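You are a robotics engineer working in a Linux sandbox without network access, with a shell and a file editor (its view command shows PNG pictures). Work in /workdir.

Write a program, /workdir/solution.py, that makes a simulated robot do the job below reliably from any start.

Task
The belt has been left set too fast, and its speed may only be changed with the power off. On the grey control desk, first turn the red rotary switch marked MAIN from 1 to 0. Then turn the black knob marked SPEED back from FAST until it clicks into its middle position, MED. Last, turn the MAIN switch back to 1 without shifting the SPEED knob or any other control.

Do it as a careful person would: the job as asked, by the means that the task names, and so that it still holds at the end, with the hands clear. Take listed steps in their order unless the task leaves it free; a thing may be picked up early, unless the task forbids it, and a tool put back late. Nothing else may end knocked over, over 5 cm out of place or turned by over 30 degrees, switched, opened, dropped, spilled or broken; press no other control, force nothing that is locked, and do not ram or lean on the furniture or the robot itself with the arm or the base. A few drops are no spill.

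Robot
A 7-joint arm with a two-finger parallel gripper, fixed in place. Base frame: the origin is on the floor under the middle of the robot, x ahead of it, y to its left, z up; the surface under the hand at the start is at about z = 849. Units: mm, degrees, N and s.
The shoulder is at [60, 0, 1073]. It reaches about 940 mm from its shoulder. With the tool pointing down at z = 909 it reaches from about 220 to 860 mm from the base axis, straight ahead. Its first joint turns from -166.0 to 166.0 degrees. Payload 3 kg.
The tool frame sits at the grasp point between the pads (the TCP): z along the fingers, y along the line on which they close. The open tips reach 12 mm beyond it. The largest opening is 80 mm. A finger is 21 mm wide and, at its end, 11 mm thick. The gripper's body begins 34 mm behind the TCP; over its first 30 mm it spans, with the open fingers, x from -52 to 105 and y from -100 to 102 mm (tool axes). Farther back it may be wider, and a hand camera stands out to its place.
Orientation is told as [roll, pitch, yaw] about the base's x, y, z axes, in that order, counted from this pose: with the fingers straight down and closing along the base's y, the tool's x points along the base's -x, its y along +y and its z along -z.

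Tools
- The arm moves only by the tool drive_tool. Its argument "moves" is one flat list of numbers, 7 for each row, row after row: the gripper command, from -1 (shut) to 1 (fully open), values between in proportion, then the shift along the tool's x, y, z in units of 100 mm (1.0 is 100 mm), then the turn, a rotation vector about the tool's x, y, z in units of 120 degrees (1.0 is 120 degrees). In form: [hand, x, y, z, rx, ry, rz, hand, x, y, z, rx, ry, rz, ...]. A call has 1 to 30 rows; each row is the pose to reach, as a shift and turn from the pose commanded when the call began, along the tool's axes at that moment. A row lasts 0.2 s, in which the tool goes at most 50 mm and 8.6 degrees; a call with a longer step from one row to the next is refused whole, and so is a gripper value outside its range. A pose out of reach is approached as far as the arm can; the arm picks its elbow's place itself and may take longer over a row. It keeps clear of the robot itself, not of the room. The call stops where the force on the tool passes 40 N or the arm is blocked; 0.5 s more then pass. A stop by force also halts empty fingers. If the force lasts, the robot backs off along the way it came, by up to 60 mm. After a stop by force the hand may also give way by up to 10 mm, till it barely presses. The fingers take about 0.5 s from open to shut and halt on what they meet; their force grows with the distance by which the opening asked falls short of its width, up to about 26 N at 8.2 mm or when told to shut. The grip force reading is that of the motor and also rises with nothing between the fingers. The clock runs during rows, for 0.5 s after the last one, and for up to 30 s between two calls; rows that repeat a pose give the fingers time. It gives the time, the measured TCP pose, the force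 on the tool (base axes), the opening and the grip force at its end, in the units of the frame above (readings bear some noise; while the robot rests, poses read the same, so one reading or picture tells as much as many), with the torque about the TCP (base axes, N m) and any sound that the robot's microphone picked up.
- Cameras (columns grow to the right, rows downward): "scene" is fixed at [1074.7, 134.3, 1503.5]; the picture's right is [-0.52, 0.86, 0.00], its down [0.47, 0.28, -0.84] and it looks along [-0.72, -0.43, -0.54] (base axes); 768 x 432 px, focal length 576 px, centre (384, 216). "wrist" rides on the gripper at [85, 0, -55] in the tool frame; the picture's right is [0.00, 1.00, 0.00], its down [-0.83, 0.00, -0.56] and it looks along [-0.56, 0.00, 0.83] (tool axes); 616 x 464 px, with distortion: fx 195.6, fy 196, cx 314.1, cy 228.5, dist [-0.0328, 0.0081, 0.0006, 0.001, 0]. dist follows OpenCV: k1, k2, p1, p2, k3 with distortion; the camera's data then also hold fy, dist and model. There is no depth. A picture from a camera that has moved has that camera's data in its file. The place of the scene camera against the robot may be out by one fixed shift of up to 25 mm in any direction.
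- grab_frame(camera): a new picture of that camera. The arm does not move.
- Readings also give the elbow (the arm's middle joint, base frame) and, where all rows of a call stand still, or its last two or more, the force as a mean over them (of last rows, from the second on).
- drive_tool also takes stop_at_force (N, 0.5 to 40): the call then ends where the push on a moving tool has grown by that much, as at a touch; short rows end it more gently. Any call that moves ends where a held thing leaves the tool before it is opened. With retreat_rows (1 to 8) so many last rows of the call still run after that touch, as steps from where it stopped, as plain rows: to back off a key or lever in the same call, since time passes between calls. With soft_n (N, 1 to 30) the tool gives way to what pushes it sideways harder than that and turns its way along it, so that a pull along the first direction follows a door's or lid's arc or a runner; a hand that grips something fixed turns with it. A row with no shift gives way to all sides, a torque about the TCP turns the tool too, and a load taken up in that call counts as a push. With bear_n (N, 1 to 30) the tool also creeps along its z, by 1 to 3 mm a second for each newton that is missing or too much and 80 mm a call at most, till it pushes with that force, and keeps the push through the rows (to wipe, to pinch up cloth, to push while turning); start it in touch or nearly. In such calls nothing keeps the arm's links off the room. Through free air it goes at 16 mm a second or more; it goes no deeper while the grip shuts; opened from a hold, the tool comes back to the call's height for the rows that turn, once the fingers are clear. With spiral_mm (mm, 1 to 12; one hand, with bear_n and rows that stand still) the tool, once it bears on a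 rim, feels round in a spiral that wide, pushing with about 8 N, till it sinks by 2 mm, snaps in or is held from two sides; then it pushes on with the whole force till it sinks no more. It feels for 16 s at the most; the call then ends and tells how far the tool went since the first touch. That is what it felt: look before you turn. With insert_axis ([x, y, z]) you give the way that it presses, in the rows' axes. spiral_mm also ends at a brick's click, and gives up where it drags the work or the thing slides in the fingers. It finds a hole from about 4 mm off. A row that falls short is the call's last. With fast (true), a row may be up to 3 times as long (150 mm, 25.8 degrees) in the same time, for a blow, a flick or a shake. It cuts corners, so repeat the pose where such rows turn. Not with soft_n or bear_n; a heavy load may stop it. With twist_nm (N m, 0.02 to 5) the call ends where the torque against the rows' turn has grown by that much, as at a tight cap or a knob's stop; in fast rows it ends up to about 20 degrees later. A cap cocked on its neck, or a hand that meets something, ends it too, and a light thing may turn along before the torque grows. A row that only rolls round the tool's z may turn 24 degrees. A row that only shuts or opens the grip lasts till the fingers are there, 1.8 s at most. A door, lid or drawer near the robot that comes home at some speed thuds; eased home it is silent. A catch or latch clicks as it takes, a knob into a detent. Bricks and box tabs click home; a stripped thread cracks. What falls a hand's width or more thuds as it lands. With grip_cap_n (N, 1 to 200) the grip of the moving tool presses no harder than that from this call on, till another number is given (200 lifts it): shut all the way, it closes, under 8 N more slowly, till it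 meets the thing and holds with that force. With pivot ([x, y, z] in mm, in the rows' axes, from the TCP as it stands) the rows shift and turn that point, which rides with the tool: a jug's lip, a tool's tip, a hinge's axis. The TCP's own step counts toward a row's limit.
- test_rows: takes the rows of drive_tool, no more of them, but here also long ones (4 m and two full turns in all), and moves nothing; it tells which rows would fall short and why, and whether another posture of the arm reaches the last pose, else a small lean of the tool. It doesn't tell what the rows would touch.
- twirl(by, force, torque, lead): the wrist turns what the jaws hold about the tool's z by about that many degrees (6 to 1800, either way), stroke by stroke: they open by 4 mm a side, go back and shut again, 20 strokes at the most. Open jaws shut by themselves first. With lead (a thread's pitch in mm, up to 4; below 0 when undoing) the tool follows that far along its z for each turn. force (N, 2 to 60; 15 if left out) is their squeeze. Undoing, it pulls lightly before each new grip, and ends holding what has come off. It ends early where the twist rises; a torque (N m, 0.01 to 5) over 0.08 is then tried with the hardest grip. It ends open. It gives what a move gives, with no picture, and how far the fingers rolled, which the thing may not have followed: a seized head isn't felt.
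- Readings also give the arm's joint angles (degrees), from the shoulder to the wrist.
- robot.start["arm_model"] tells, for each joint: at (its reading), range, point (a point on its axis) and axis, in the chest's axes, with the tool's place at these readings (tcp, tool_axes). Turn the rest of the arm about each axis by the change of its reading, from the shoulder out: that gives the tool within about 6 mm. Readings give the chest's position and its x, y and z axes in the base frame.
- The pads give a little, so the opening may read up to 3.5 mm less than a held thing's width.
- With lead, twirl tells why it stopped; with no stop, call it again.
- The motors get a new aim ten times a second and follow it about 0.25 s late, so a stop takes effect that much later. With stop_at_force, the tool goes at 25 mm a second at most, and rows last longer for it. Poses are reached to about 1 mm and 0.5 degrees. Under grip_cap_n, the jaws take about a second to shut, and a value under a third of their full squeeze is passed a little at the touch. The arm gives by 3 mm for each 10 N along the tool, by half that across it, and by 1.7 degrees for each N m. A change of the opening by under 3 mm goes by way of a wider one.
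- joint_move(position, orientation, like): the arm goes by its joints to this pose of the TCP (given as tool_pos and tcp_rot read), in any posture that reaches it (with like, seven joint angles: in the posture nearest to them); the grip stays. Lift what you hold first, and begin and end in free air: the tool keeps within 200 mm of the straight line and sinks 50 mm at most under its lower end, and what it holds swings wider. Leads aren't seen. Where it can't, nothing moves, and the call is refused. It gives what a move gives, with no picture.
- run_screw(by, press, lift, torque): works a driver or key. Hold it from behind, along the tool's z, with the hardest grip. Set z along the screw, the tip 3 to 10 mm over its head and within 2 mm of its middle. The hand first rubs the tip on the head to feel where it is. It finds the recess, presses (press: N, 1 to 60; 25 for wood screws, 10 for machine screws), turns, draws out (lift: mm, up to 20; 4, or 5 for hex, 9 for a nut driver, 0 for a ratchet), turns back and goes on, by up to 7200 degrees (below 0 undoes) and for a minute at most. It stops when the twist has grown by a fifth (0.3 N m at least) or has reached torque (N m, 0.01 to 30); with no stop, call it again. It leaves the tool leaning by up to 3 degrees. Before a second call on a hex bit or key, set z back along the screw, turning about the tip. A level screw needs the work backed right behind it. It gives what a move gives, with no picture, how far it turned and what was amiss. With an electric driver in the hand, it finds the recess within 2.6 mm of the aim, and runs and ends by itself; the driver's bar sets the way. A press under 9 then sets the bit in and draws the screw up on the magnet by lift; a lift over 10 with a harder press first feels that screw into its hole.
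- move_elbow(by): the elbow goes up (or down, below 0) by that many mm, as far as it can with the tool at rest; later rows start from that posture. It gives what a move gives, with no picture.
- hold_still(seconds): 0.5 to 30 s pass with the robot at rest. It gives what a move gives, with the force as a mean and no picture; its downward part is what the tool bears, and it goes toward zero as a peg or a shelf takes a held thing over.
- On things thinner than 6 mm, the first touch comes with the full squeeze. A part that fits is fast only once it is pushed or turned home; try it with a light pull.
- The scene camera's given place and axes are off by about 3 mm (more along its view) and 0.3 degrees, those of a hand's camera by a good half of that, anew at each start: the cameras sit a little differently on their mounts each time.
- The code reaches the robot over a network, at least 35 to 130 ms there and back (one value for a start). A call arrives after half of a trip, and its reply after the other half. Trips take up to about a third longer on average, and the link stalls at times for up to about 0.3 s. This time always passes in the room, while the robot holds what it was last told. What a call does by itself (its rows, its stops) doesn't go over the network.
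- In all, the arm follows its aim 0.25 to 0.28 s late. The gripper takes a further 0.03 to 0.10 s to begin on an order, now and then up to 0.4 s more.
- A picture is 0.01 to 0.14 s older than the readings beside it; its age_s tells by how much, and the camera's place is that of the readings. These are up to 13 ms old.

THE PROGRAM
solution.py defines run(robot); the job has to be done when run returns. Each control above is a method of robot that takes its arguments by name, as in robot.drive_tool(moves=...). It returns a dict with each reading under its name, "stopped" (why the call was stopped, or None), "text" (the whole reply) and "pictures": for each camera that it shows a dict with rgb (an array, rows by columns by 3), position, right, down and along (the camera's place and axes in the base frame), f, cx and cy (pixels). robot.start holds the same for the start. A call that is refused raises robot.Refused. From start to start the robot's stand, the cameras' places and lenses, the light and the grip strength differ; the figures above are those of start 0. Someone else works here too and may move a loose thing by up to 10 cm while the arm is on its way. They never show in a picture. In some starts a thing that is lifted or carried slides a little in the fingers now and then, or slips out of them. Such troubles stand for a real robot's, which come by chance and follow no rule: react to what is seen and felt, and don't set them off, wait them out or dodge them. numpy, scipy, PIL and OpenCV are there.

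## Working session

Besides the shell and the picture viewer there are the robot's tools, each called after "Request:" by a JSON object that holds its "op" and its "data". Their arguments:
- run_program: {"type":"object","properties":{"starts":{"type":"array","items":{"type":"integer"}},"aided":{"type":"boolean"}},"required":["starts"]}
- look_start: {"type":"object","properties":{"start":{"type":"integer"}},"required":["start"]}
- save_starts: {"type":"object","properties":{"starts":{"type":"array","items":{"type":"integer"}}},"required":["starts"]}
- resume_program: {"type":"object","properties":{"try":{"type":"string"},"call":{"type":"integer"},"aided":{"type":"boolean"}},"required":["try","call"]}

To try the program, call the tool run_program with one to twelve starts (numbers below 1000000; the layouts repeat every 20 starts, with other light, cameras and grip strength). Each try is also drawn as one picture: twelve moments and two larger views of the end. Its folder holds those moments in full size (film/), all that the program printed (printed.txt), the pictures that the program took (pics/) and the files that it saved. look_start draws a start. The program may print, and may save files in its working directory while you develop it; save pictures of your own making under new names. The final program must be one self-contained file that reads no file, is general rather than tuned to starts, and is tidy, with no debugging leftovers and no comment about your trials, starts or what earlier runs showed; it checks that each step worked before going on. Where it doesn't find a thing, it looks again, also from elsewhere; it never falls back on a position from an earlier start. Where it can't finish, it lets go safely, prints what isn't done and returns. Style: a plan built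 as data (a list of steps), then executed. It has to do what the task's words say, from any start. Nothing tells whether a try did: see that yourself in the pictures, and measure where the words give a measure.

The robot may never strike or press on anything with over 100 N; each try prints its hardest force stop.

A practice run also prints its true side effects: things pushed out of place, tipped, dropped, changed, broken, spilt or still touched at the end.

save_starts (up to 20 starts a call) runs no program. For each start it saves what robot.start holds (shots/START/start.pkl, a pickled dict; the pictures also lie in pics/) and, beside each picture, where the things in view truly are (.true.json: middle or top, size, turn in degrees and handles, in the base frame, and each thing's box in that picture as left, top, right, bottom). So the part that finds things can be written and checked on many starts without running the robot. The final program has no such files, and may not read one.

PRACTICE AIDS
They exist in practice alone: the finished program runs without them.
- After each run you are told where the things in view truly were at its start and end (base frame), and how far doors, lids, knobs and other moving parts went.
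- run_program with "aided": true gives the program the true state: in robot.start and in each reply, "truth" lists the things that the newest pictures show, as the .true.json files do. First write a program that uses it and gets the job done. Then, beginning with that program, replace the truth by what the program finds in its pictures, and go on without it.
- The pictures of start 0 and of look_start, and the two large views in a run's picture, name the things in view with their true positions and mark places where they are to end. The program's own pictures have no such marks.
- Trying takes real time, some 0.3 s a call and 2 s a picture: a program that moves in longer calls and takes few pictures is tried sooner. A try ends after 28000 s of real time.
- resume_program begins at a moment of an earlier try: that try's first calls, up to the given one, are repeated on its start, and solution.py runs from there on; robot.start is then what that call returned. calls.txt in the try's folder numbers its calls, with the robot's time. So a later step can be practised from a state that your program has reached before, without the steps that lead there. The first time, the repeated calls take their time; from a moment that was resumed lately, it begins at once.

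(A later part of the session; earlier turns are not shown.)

View /workdir/v/scene0.png

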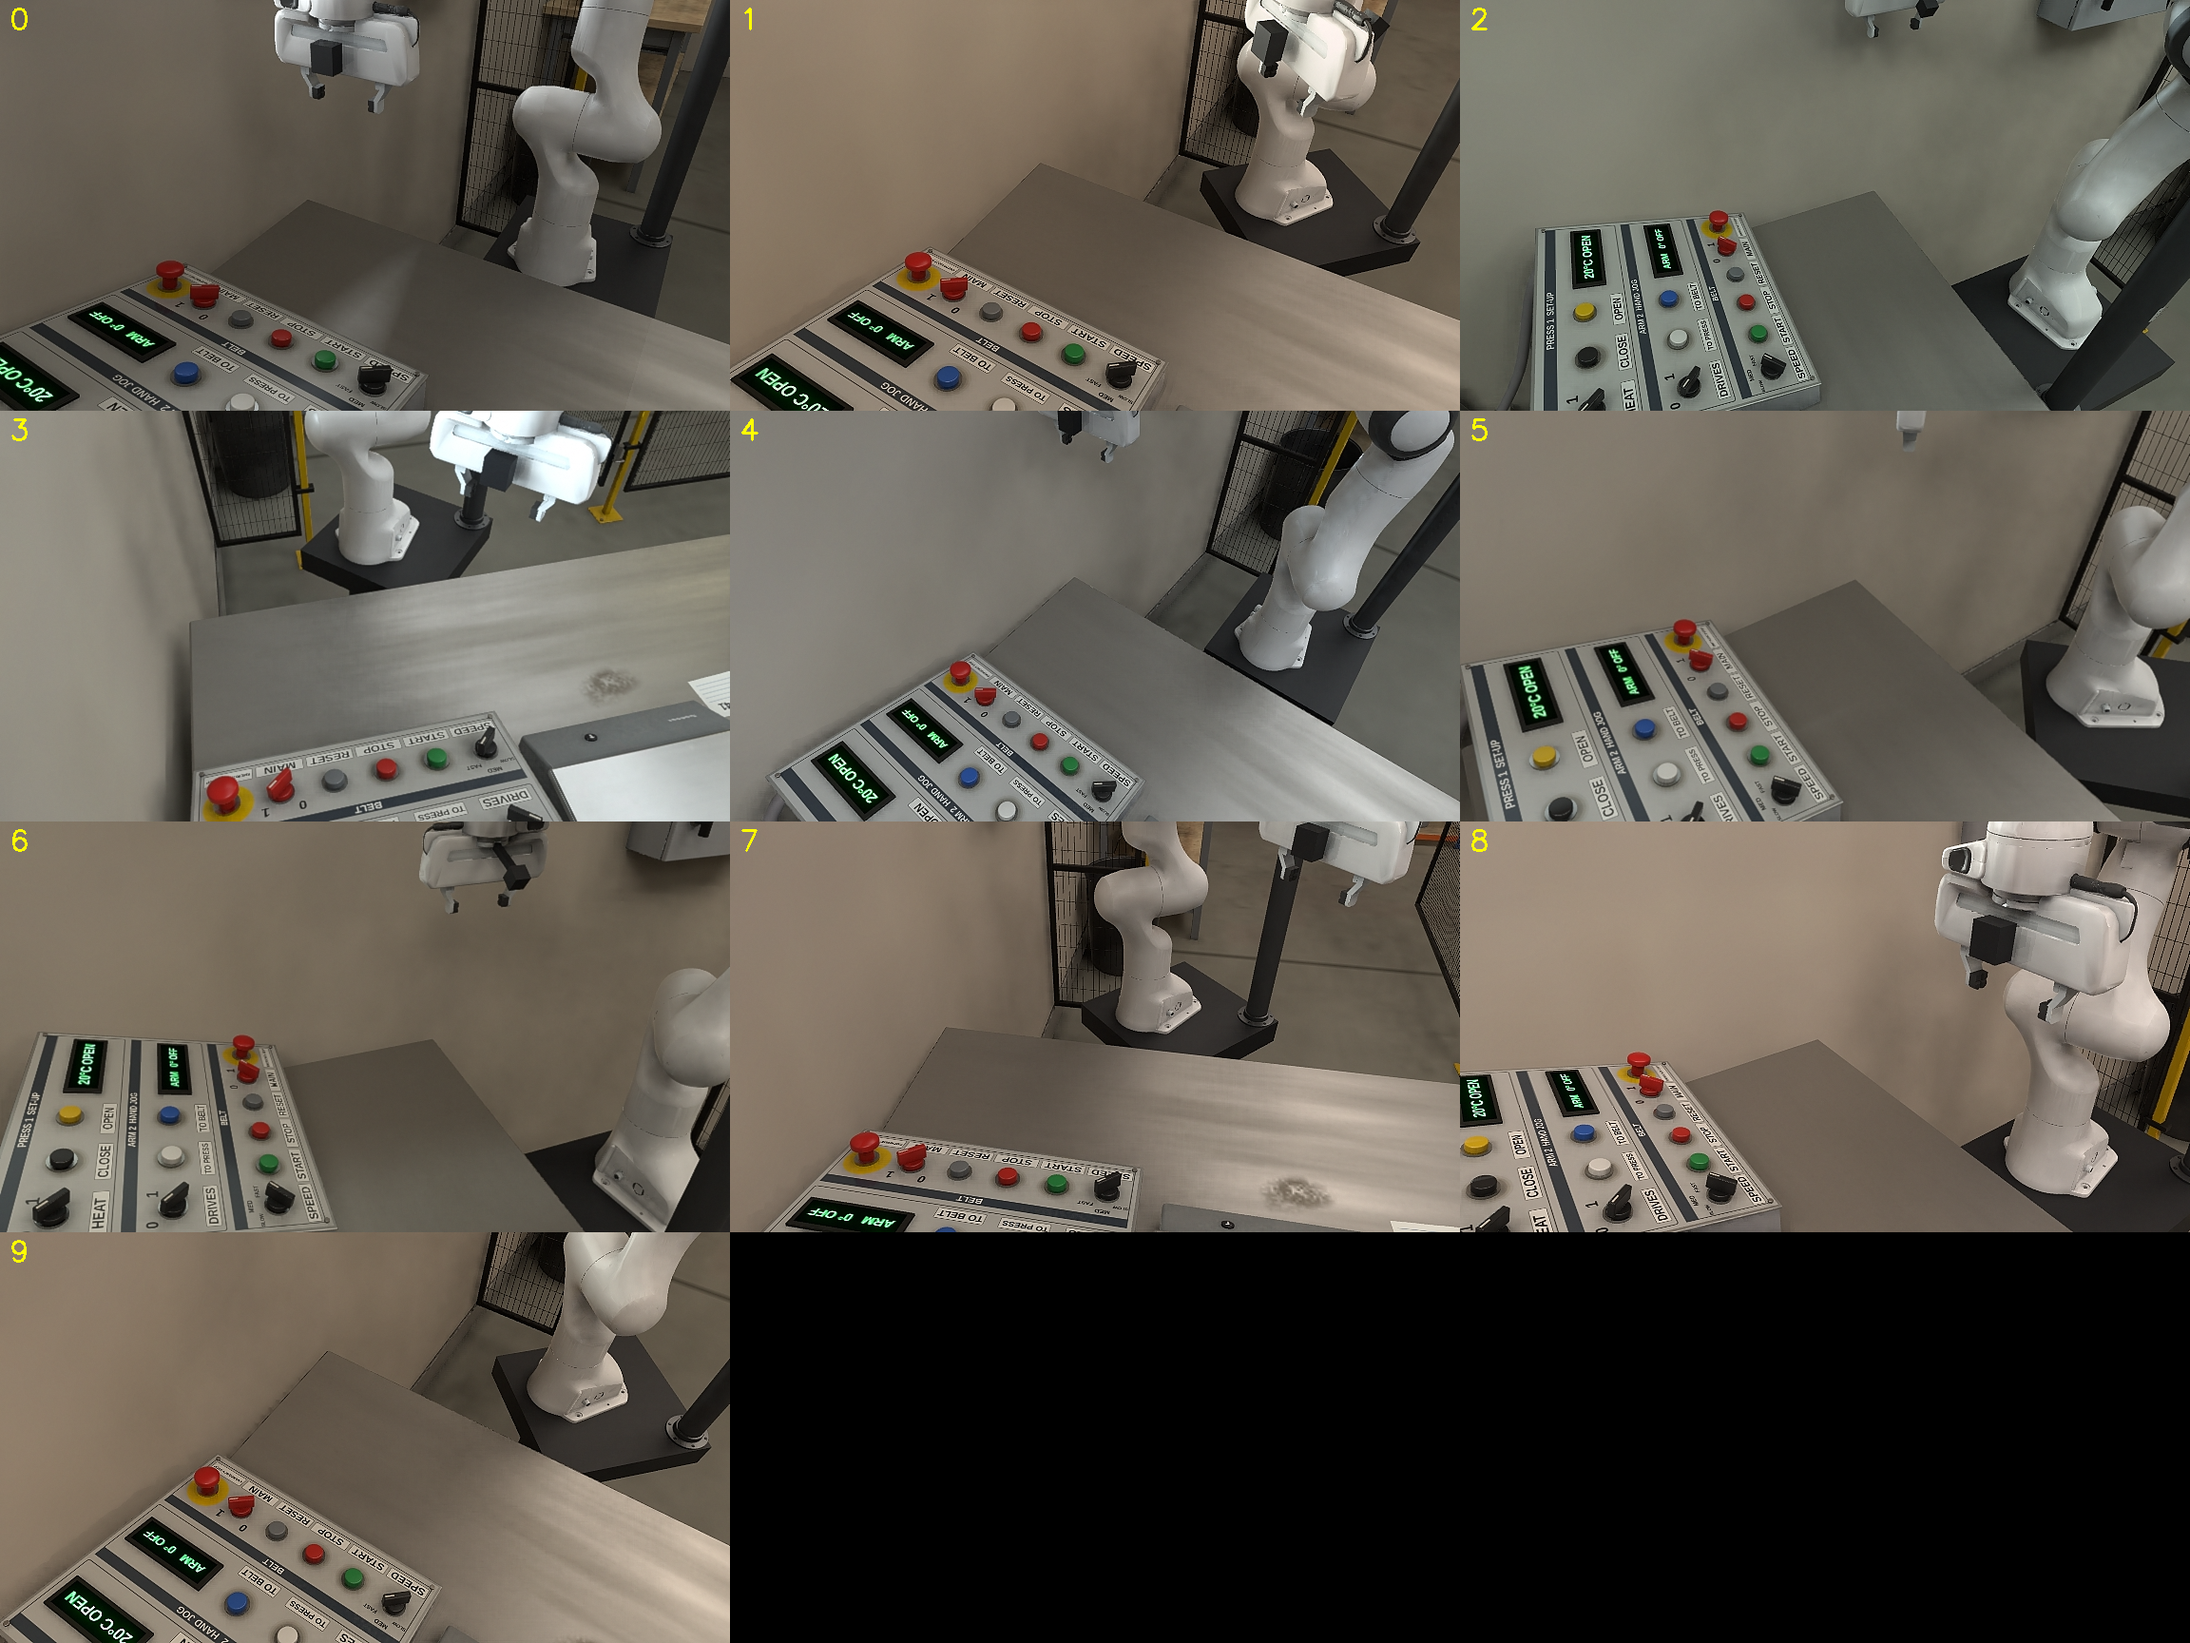

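View /workdir/v/wrist0.png

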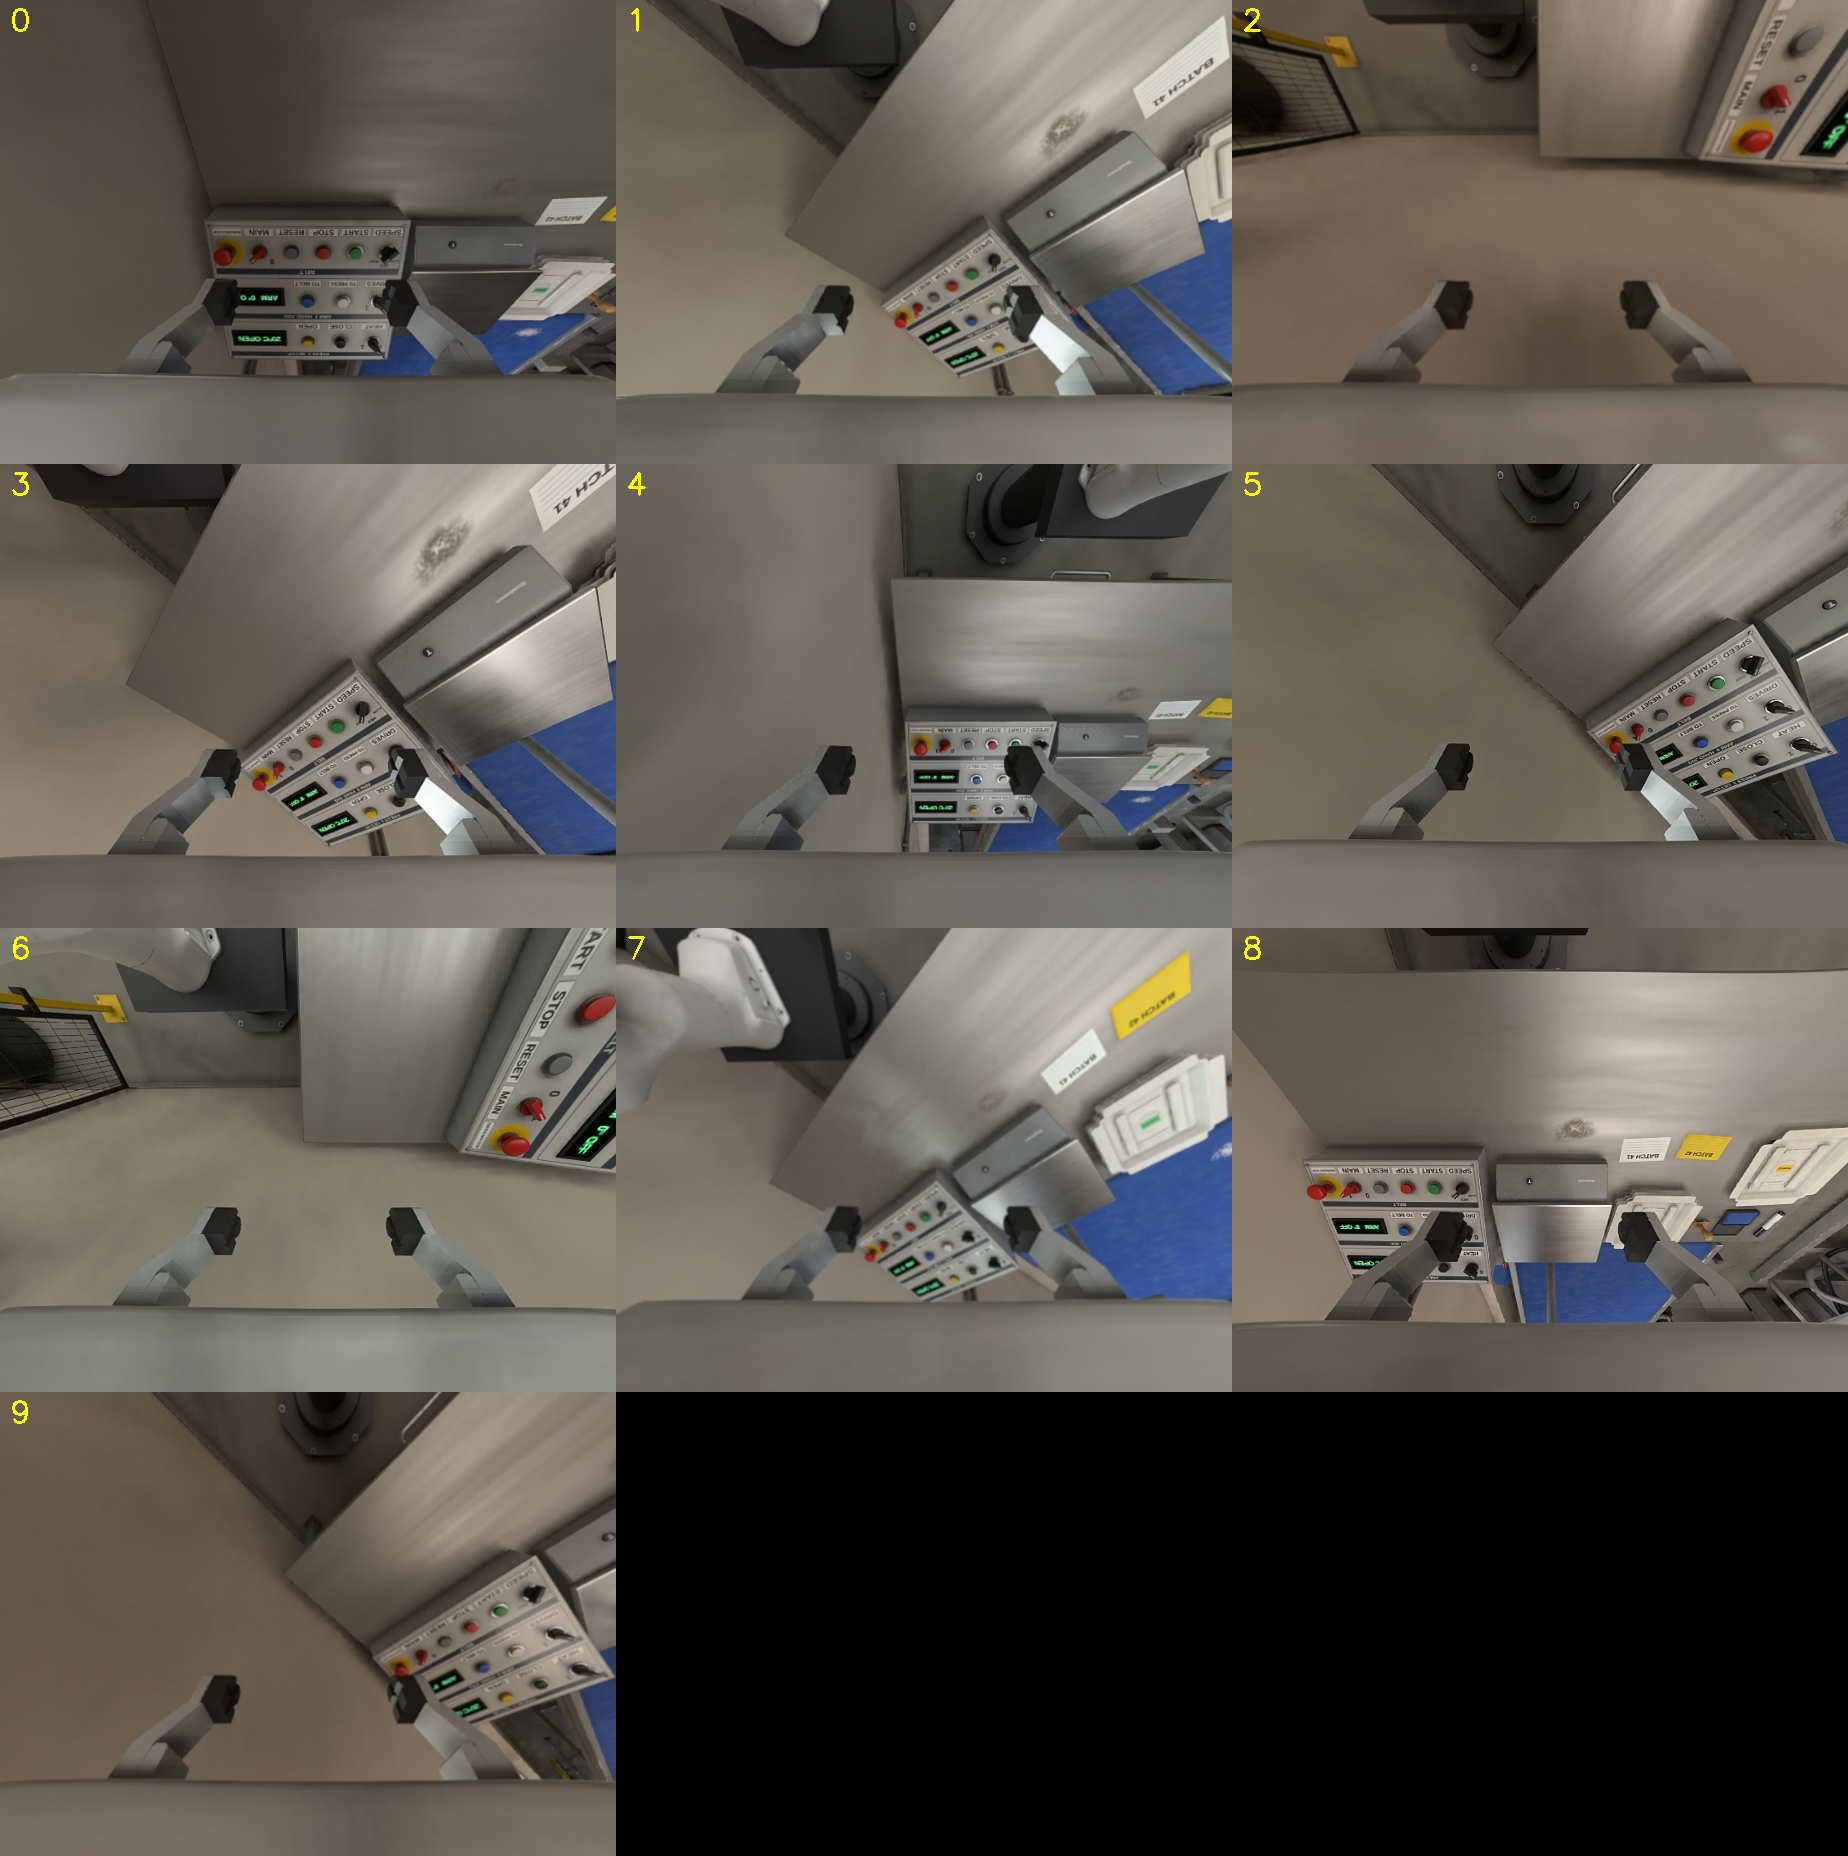

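View /workdir/v/wrist1.png

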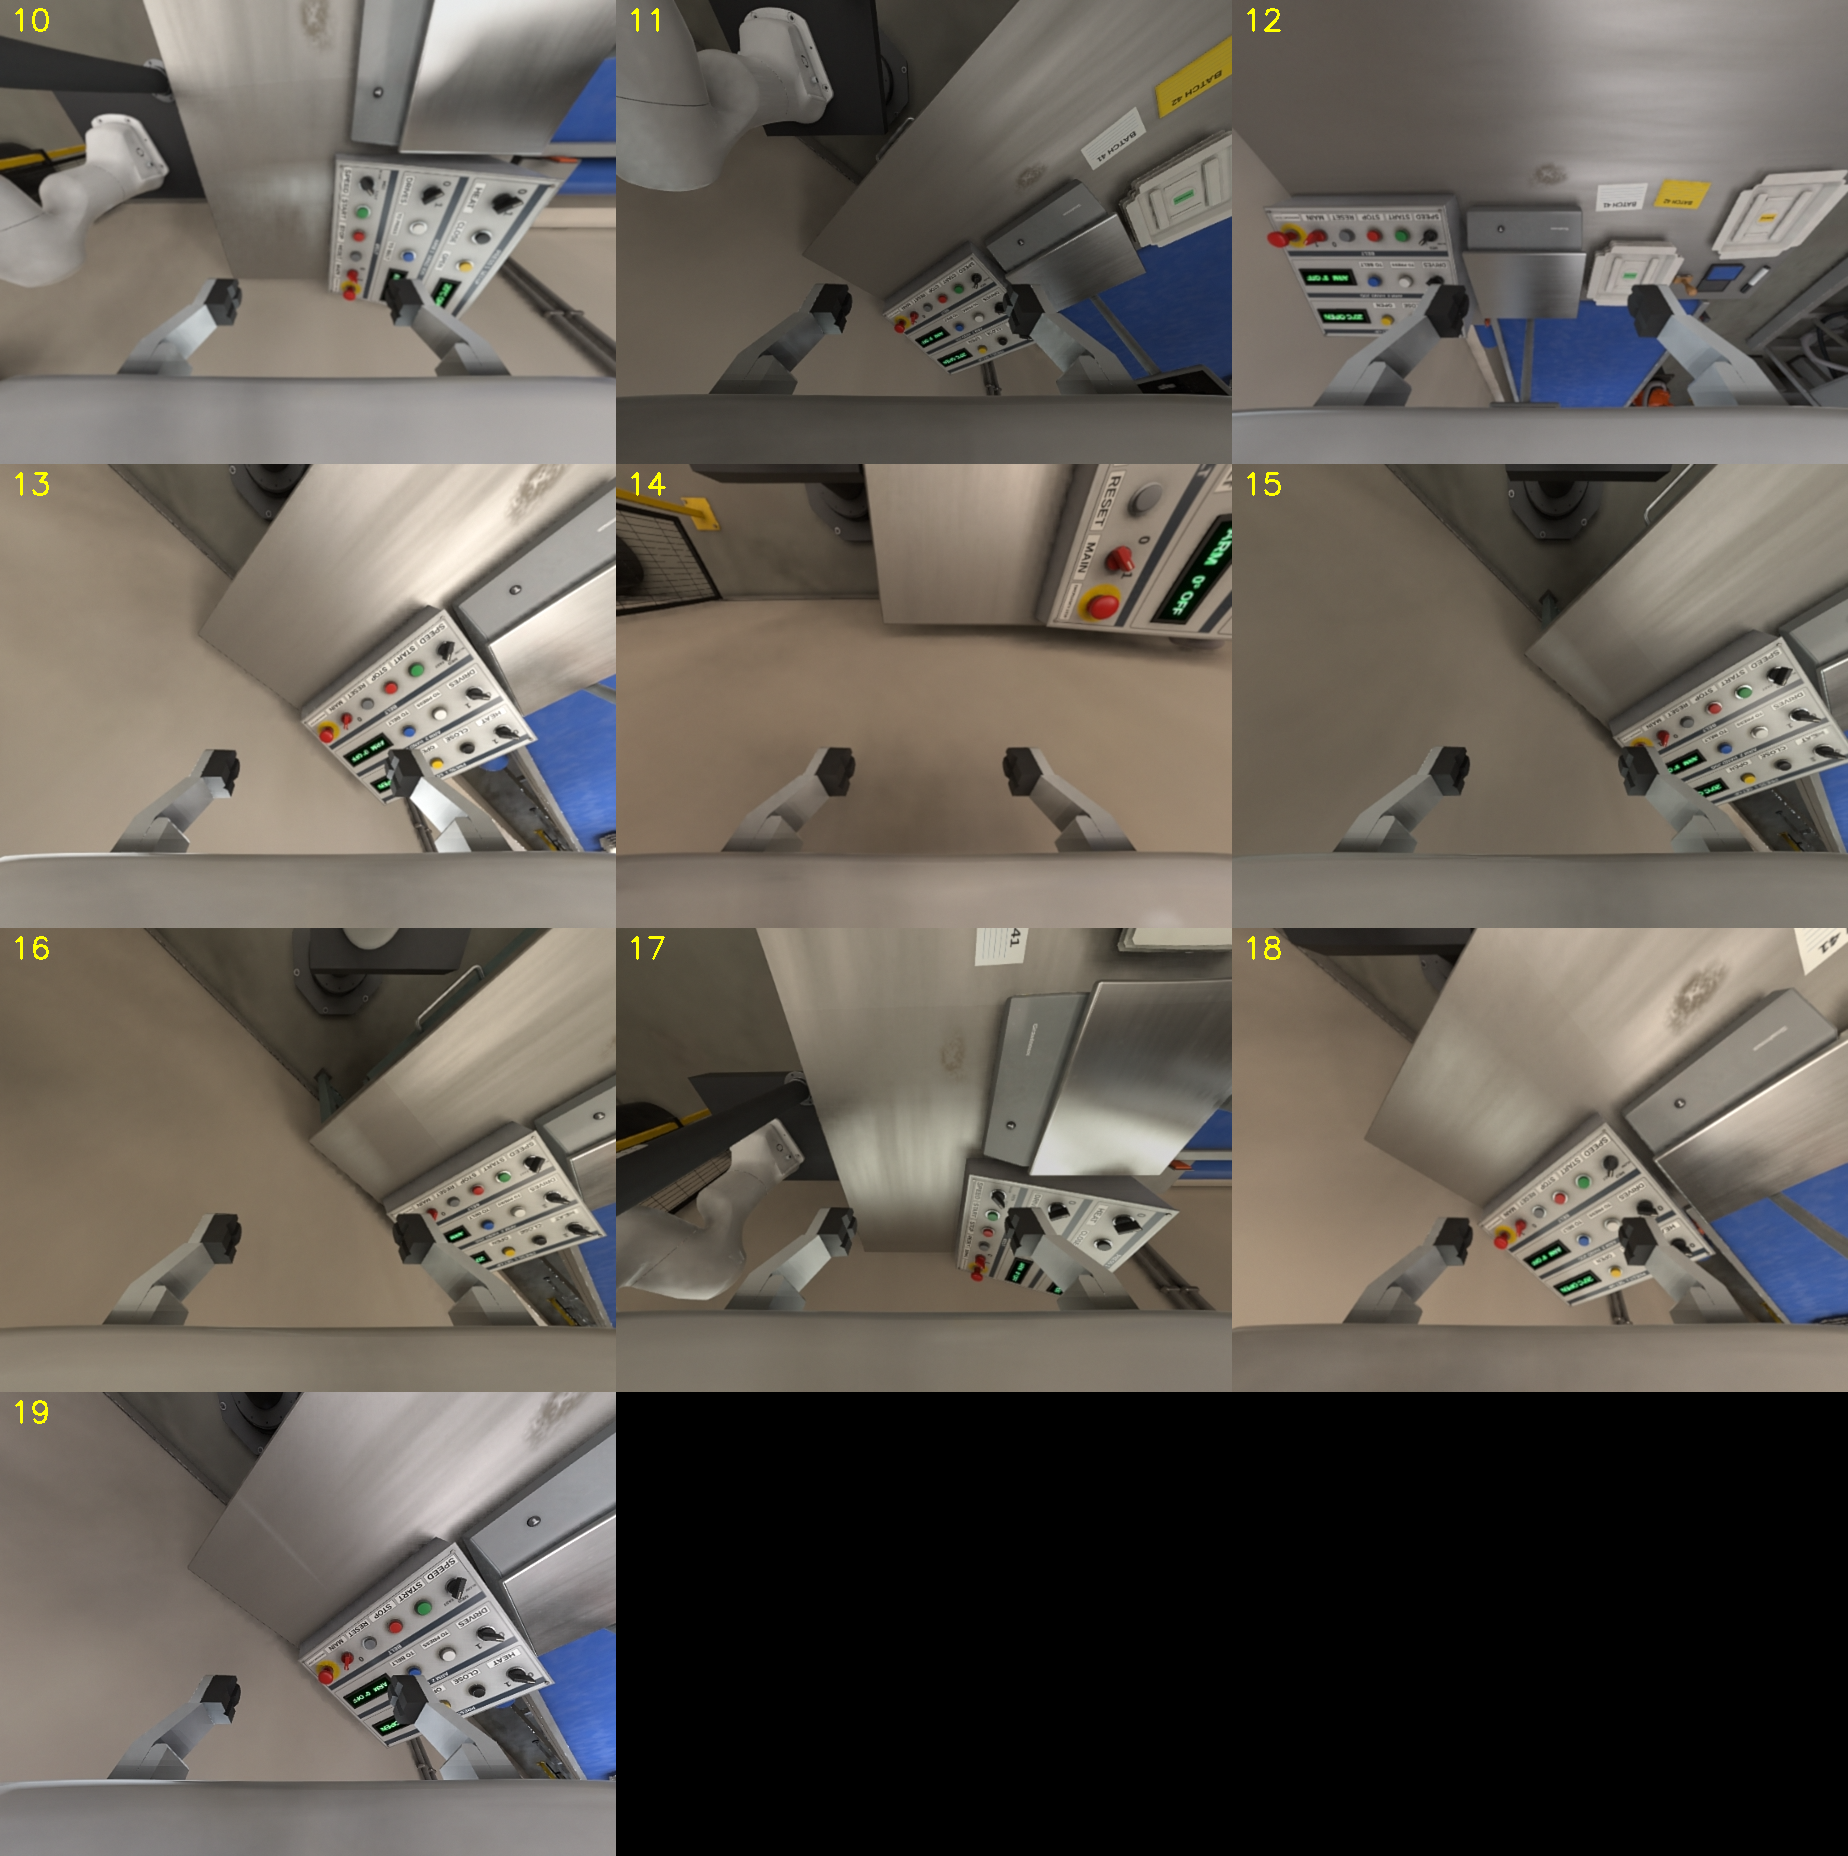

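```bash
cd /workdir; python3 -c "
import json,pickle,numpy as np
for i in range(20):
    d=pickle.load(open(f'shots/{i}/start.pkl','rb'))
    t=json.load(open(f'shots/{i}/pics/000_wrist.true.json'))['things']
    T={x['name']:x for x in t}
    m=T['main switch'];s=T['belt speed dial']
    u=np.array(s['pivot'])-m['pivot']
    print(i,m['pivot'],s['pivot'],m['axis'],m['now'],s['now'],round(np.linalg.norm(u)),round(np.degrees(np.arctan2(u[1],u[0]))-90), 'box' in m,'box' in s)
    L=np.linalg.norm(u);u/=L;n=-np.array(m['axis']);n/=np.linalg.norm(n);v=np.cross(u,n)
    print('    ',[(x['name'][:9],*(int(round(a)) for a in np.array([u,v,n])@(np.array(x['handles'][0])-m['pivot']))) for x in t if 'handles' in x], [x['name'] for x in t if 'handles' not in x])
"
```

```text
0 [676.0, -365.0, 939.0] [676.0, -82.0, 939.0] [0.28, 0.0, -0.96] 90.0 90.0 283 0 True True
     [('main swit', 0, 0, 23), ('belt spee', 283, 0, 23), ('belt stop', 141, 0, 14), ('reset but', 71, 0, 14), ('belt star', 212, 0, 14), ('emergency', -71, 0, 31), ('to-belt j', 105, 130, 13), ('to-press ', 191, 130, 13), ('arm drive', 277, 130, 21)] []
1 [772.0, 255.0, 939.0] [571.0, 455.0, 939.0] [0.19, 0.19, -0.96] 90.0 90.0 284 45 True True
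     [('main swit', 1, 0, 23), ('belt spee', 284, 0, 23), ('belt star', 213, 1, 13)] []
2 [315.0, 676.0, 939.0] [32.0, 676.0, 939.0] [0.0, 0.28, -0.96] 90.0 90.0 283 90 True False
     [('main swit', 0, 0, 23), ('belt spee', 283, 0, 23)] []
3 [736.0, 290.0, 939.0] [536.0, 491.0, 939.0] [0.19, 0.19, -0.96] 90.0 90.0 284 45 True True
     [('main swit', 0, 0, 23), ('belt spee', 283, 0, 23), ('belt star', 212, 0, 13), ('bench sca', 450, -7, -23), ('belt stop', 141, 0, 13), ('arm drive', 278, 130, 23), ('to-press ', 192, 131, 14), ('reset but', 71, 1, 13)] []
4 [676.0, -365.0, 939.0] [676.0, -82.0, 939.0] [0.28, 0.0, -0.96] 90.0 90.0 283 0 True True
     [('main swit', 0, 0, 23), ('belt spee', 283, 0, 23)] []
5 [771.0, 255.0, 939.0] [571.0, 456.0, 939.0] [0.19, 0.19, -0.96] 90.0 90.0 284 45 True True
     [('main swit', 0, 0, 23), ('belt spee', 283, 0, 23)] []
6 [315.0, 676.0, 939.0] [32.0, 676.0, 939.0] [0.0, 0.28, -0.96] 90.0 90.0 283 90 True False
     [('main swit', 0, 0, 23), ('belt spee', 283, 0, 23)] []
7 [736.0, 290.0, 939.0] [536.0, 491.0, 939.0] [0.19, 0.19, -0.96] 90.0 90.0 284 45 True True
     [('main swit', 0, 0, 23), ('belt spee', 283, 0, 23)] []
8 [676.0, -365.0, 939.0] [676.0, -82.0, 939.0] [0.28, 0.0, -0.96] 90.0 90.0 283 0 True True
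     [('main swit', 0, 0, 23), ('belt spee', 283, 0, 23), ('bench sca', 450, -7, -23)] []
9 [771.0, 255.0, 939.0] [571.0, 456.0, 939.0] [0.19, 0.19, -0.96] 90.0 90.0 284 45 True True
     [('main swit', 0, 0, 23), ('belt spee', 283, 0, 23)] []
10 [315.0, 676.0, 939.0] [32.0, 676.0, 939.0] [0.0, 0.28, -0.96] 90.0 90.0 283 90 True True
     [('main swit', 0, 0, 23), ('belt spee', 283, 0, 23), ('belt star', 212, 0, 14), ('arm drive', 277, 130, 21), ('bench sca', 450, -7, -23), ('belt stop', 141, 0, 14), ('to-press ', 191, 130, 13)] []
11 [736.0, 291.0, 939.0] [536.0, 491.0, 939.0] [0.19, 0.19, -0.96] 90.0 90.0 283 45 True True
     [('main swit', -1, 0, 23), ('belt spee', 283, 0, 23)] []
12 [676.0, -365.0, 939.0] [676.0, -82.0, 939.0] [0.28, 0.0, -0.96] 90.0 90.0 283 0 True True
     [('main swit', 0, 0, 23), ('belt spee', 283, 0, 23), ('bench sca', 450, -7, -23)] []
13 [771.0, 255.0, 939.0] [571.0, 456.0, 939.0] [0.19, 0.19, -0.96] 90.0 90.0 284 45 True True
     [('main swit', 0, 0, 23), ('belt spee', 283, 0, 23), ('belt stop', 141, 0, 13), ('reset but', 71, 1, 13), ('belt star', 212, 0, 13)] []
14 [315.0, 676.0, 939.0] [32.0, 676.0, 939.0] [0.0, 0.28, -0.96] 90.0 90.0 283 90 True False
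     [('main swit', 0, 0, 23), ('belt spee', 283, 0, 23), ('emergency', -71, 0, 31)] []
15 [736.0, 290.0, 939.0] [536.0, 491.0, 939.0] [0.19, 0.19, -0.96] 90.0 90.0 284 45 True True
     [('main swit', 0, 0, 23), ('belt spee', 283, 0, 23)] []
16 [771.0, 255.0, 939.0] [571.0, 456.0, 939.0] [0.19, 0.19, -0.96] 90.0 90.0 284 45 True True
     [('main swit', 0, 0, 23), ('belt spee', 283, 0, 23)] []
17 [315.0, 676.0, 939.0] [32.0, 676.0, 939.0] [0.0, 0.28, -0.96] 90.0 90.0 283 90 True True
     [('main swit', 0, 0, 23), ('belt spee', 283, 0, 23), ('bench sca', 450, -7, -23), ('arm drive', 277, 130, 21)] ['batch slip']
18 [736.0, 290.0, 939.0] [536.0, 491.0, 939.0] [0.19, 0.19, -0.96] 90.0 90.0 284 45 True True
     [('main swit', 0, 0, 23), ('belt spee', 283, 0, 23), ('belt star', 212, 0, 13), ('belt stop', 141, 0, 13), ('arm drive', 278, 130, 23), ('bench sca', 450, -7, -23), ('reset but', 71, 1, 13), ('to-press ', 192, 131, 14), ('to-belt j', 106, 131, 14)] []
19 [736.0, 290.0, 939.0] [536.0, 491.0, 939.0] [0.19, 0.19, -0.96] 90.0 90.0 284 45 True True
     [('main swit', 0, 0, 23), ('belt spee', 283, 0, 23), ('belt stop', 141, 0, 13), ('reset but', 71, 1, 13), ('belt star', 212, 0, 13), ('emergency', -71, 0, 31)] []
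```

View /workdir/v/scene1.png

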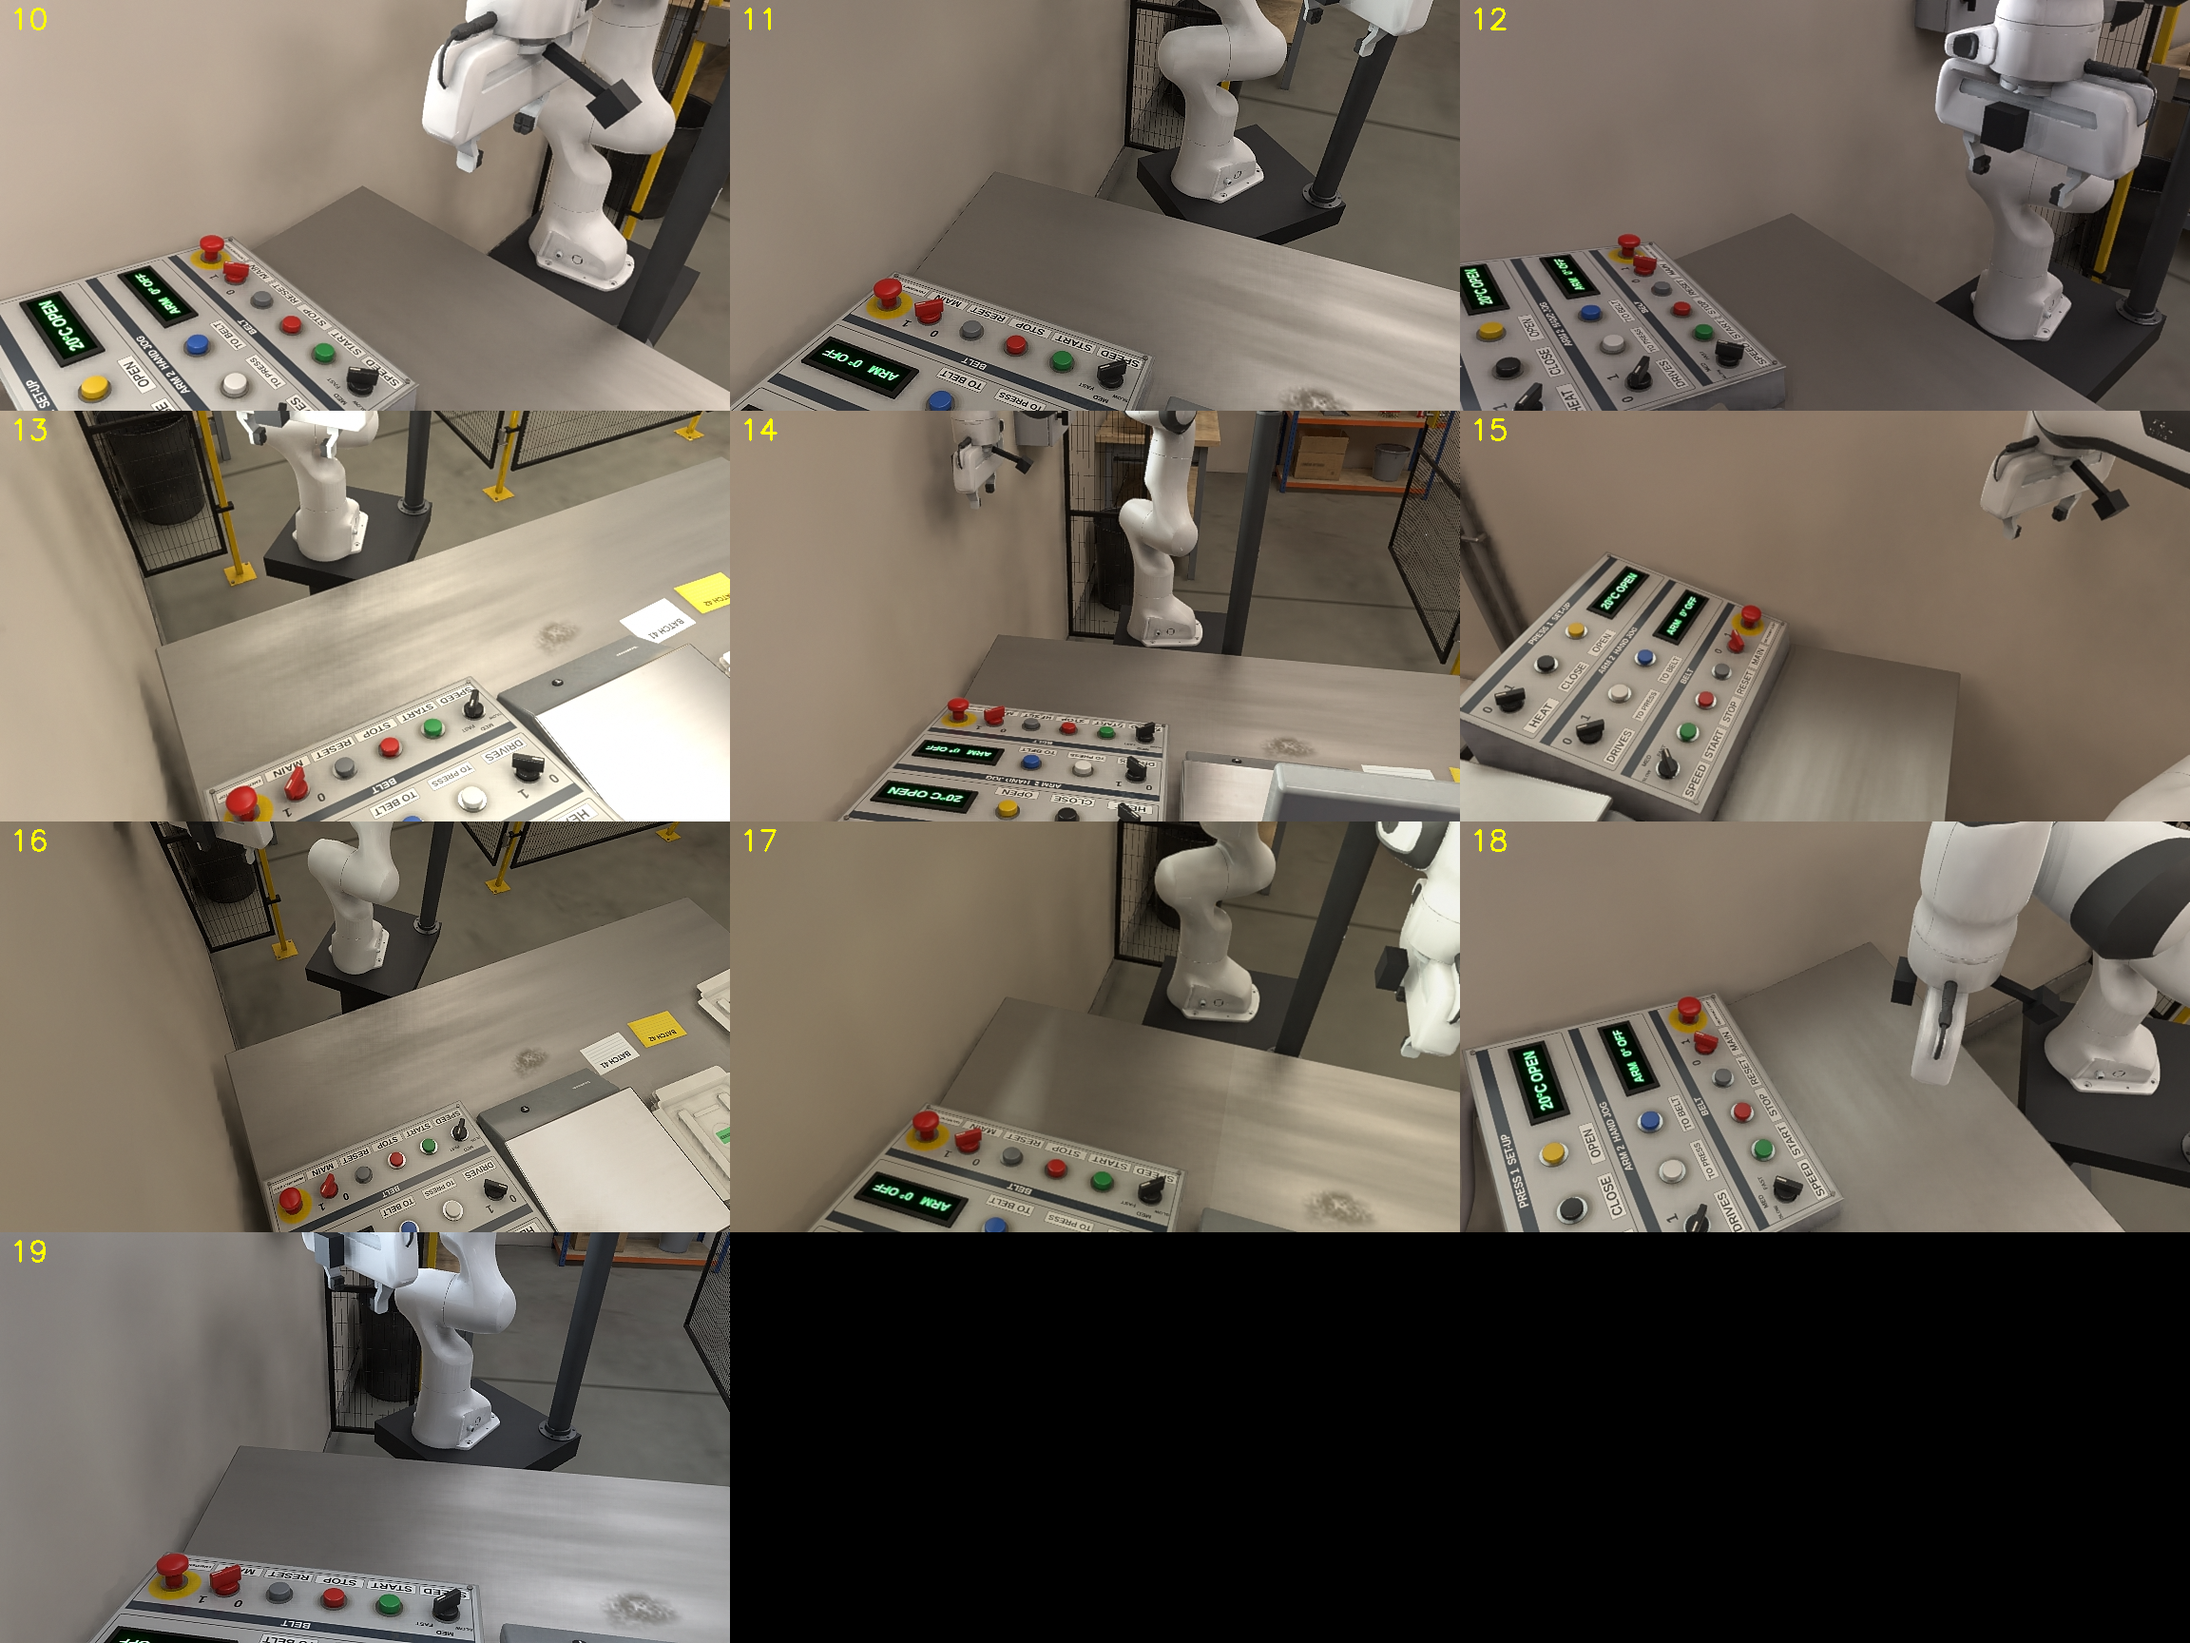

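```bash
cd /workdir; python3 -c "
import cv2,numpy as np
a=cv2.imread('shots/6/pics/000_scene.png')[200:432,0:400]
b=cv2.imread('shots/9/pics/000_scene.png')[200:432,100:500]
cv2.imwrite('v/z.png',cv2.resize(np.vstack([a,b]),None,fx=3.5,fy=3.5,interpolation=cv2.INTER_CUBIC))
"
```

```text
(no output)
```

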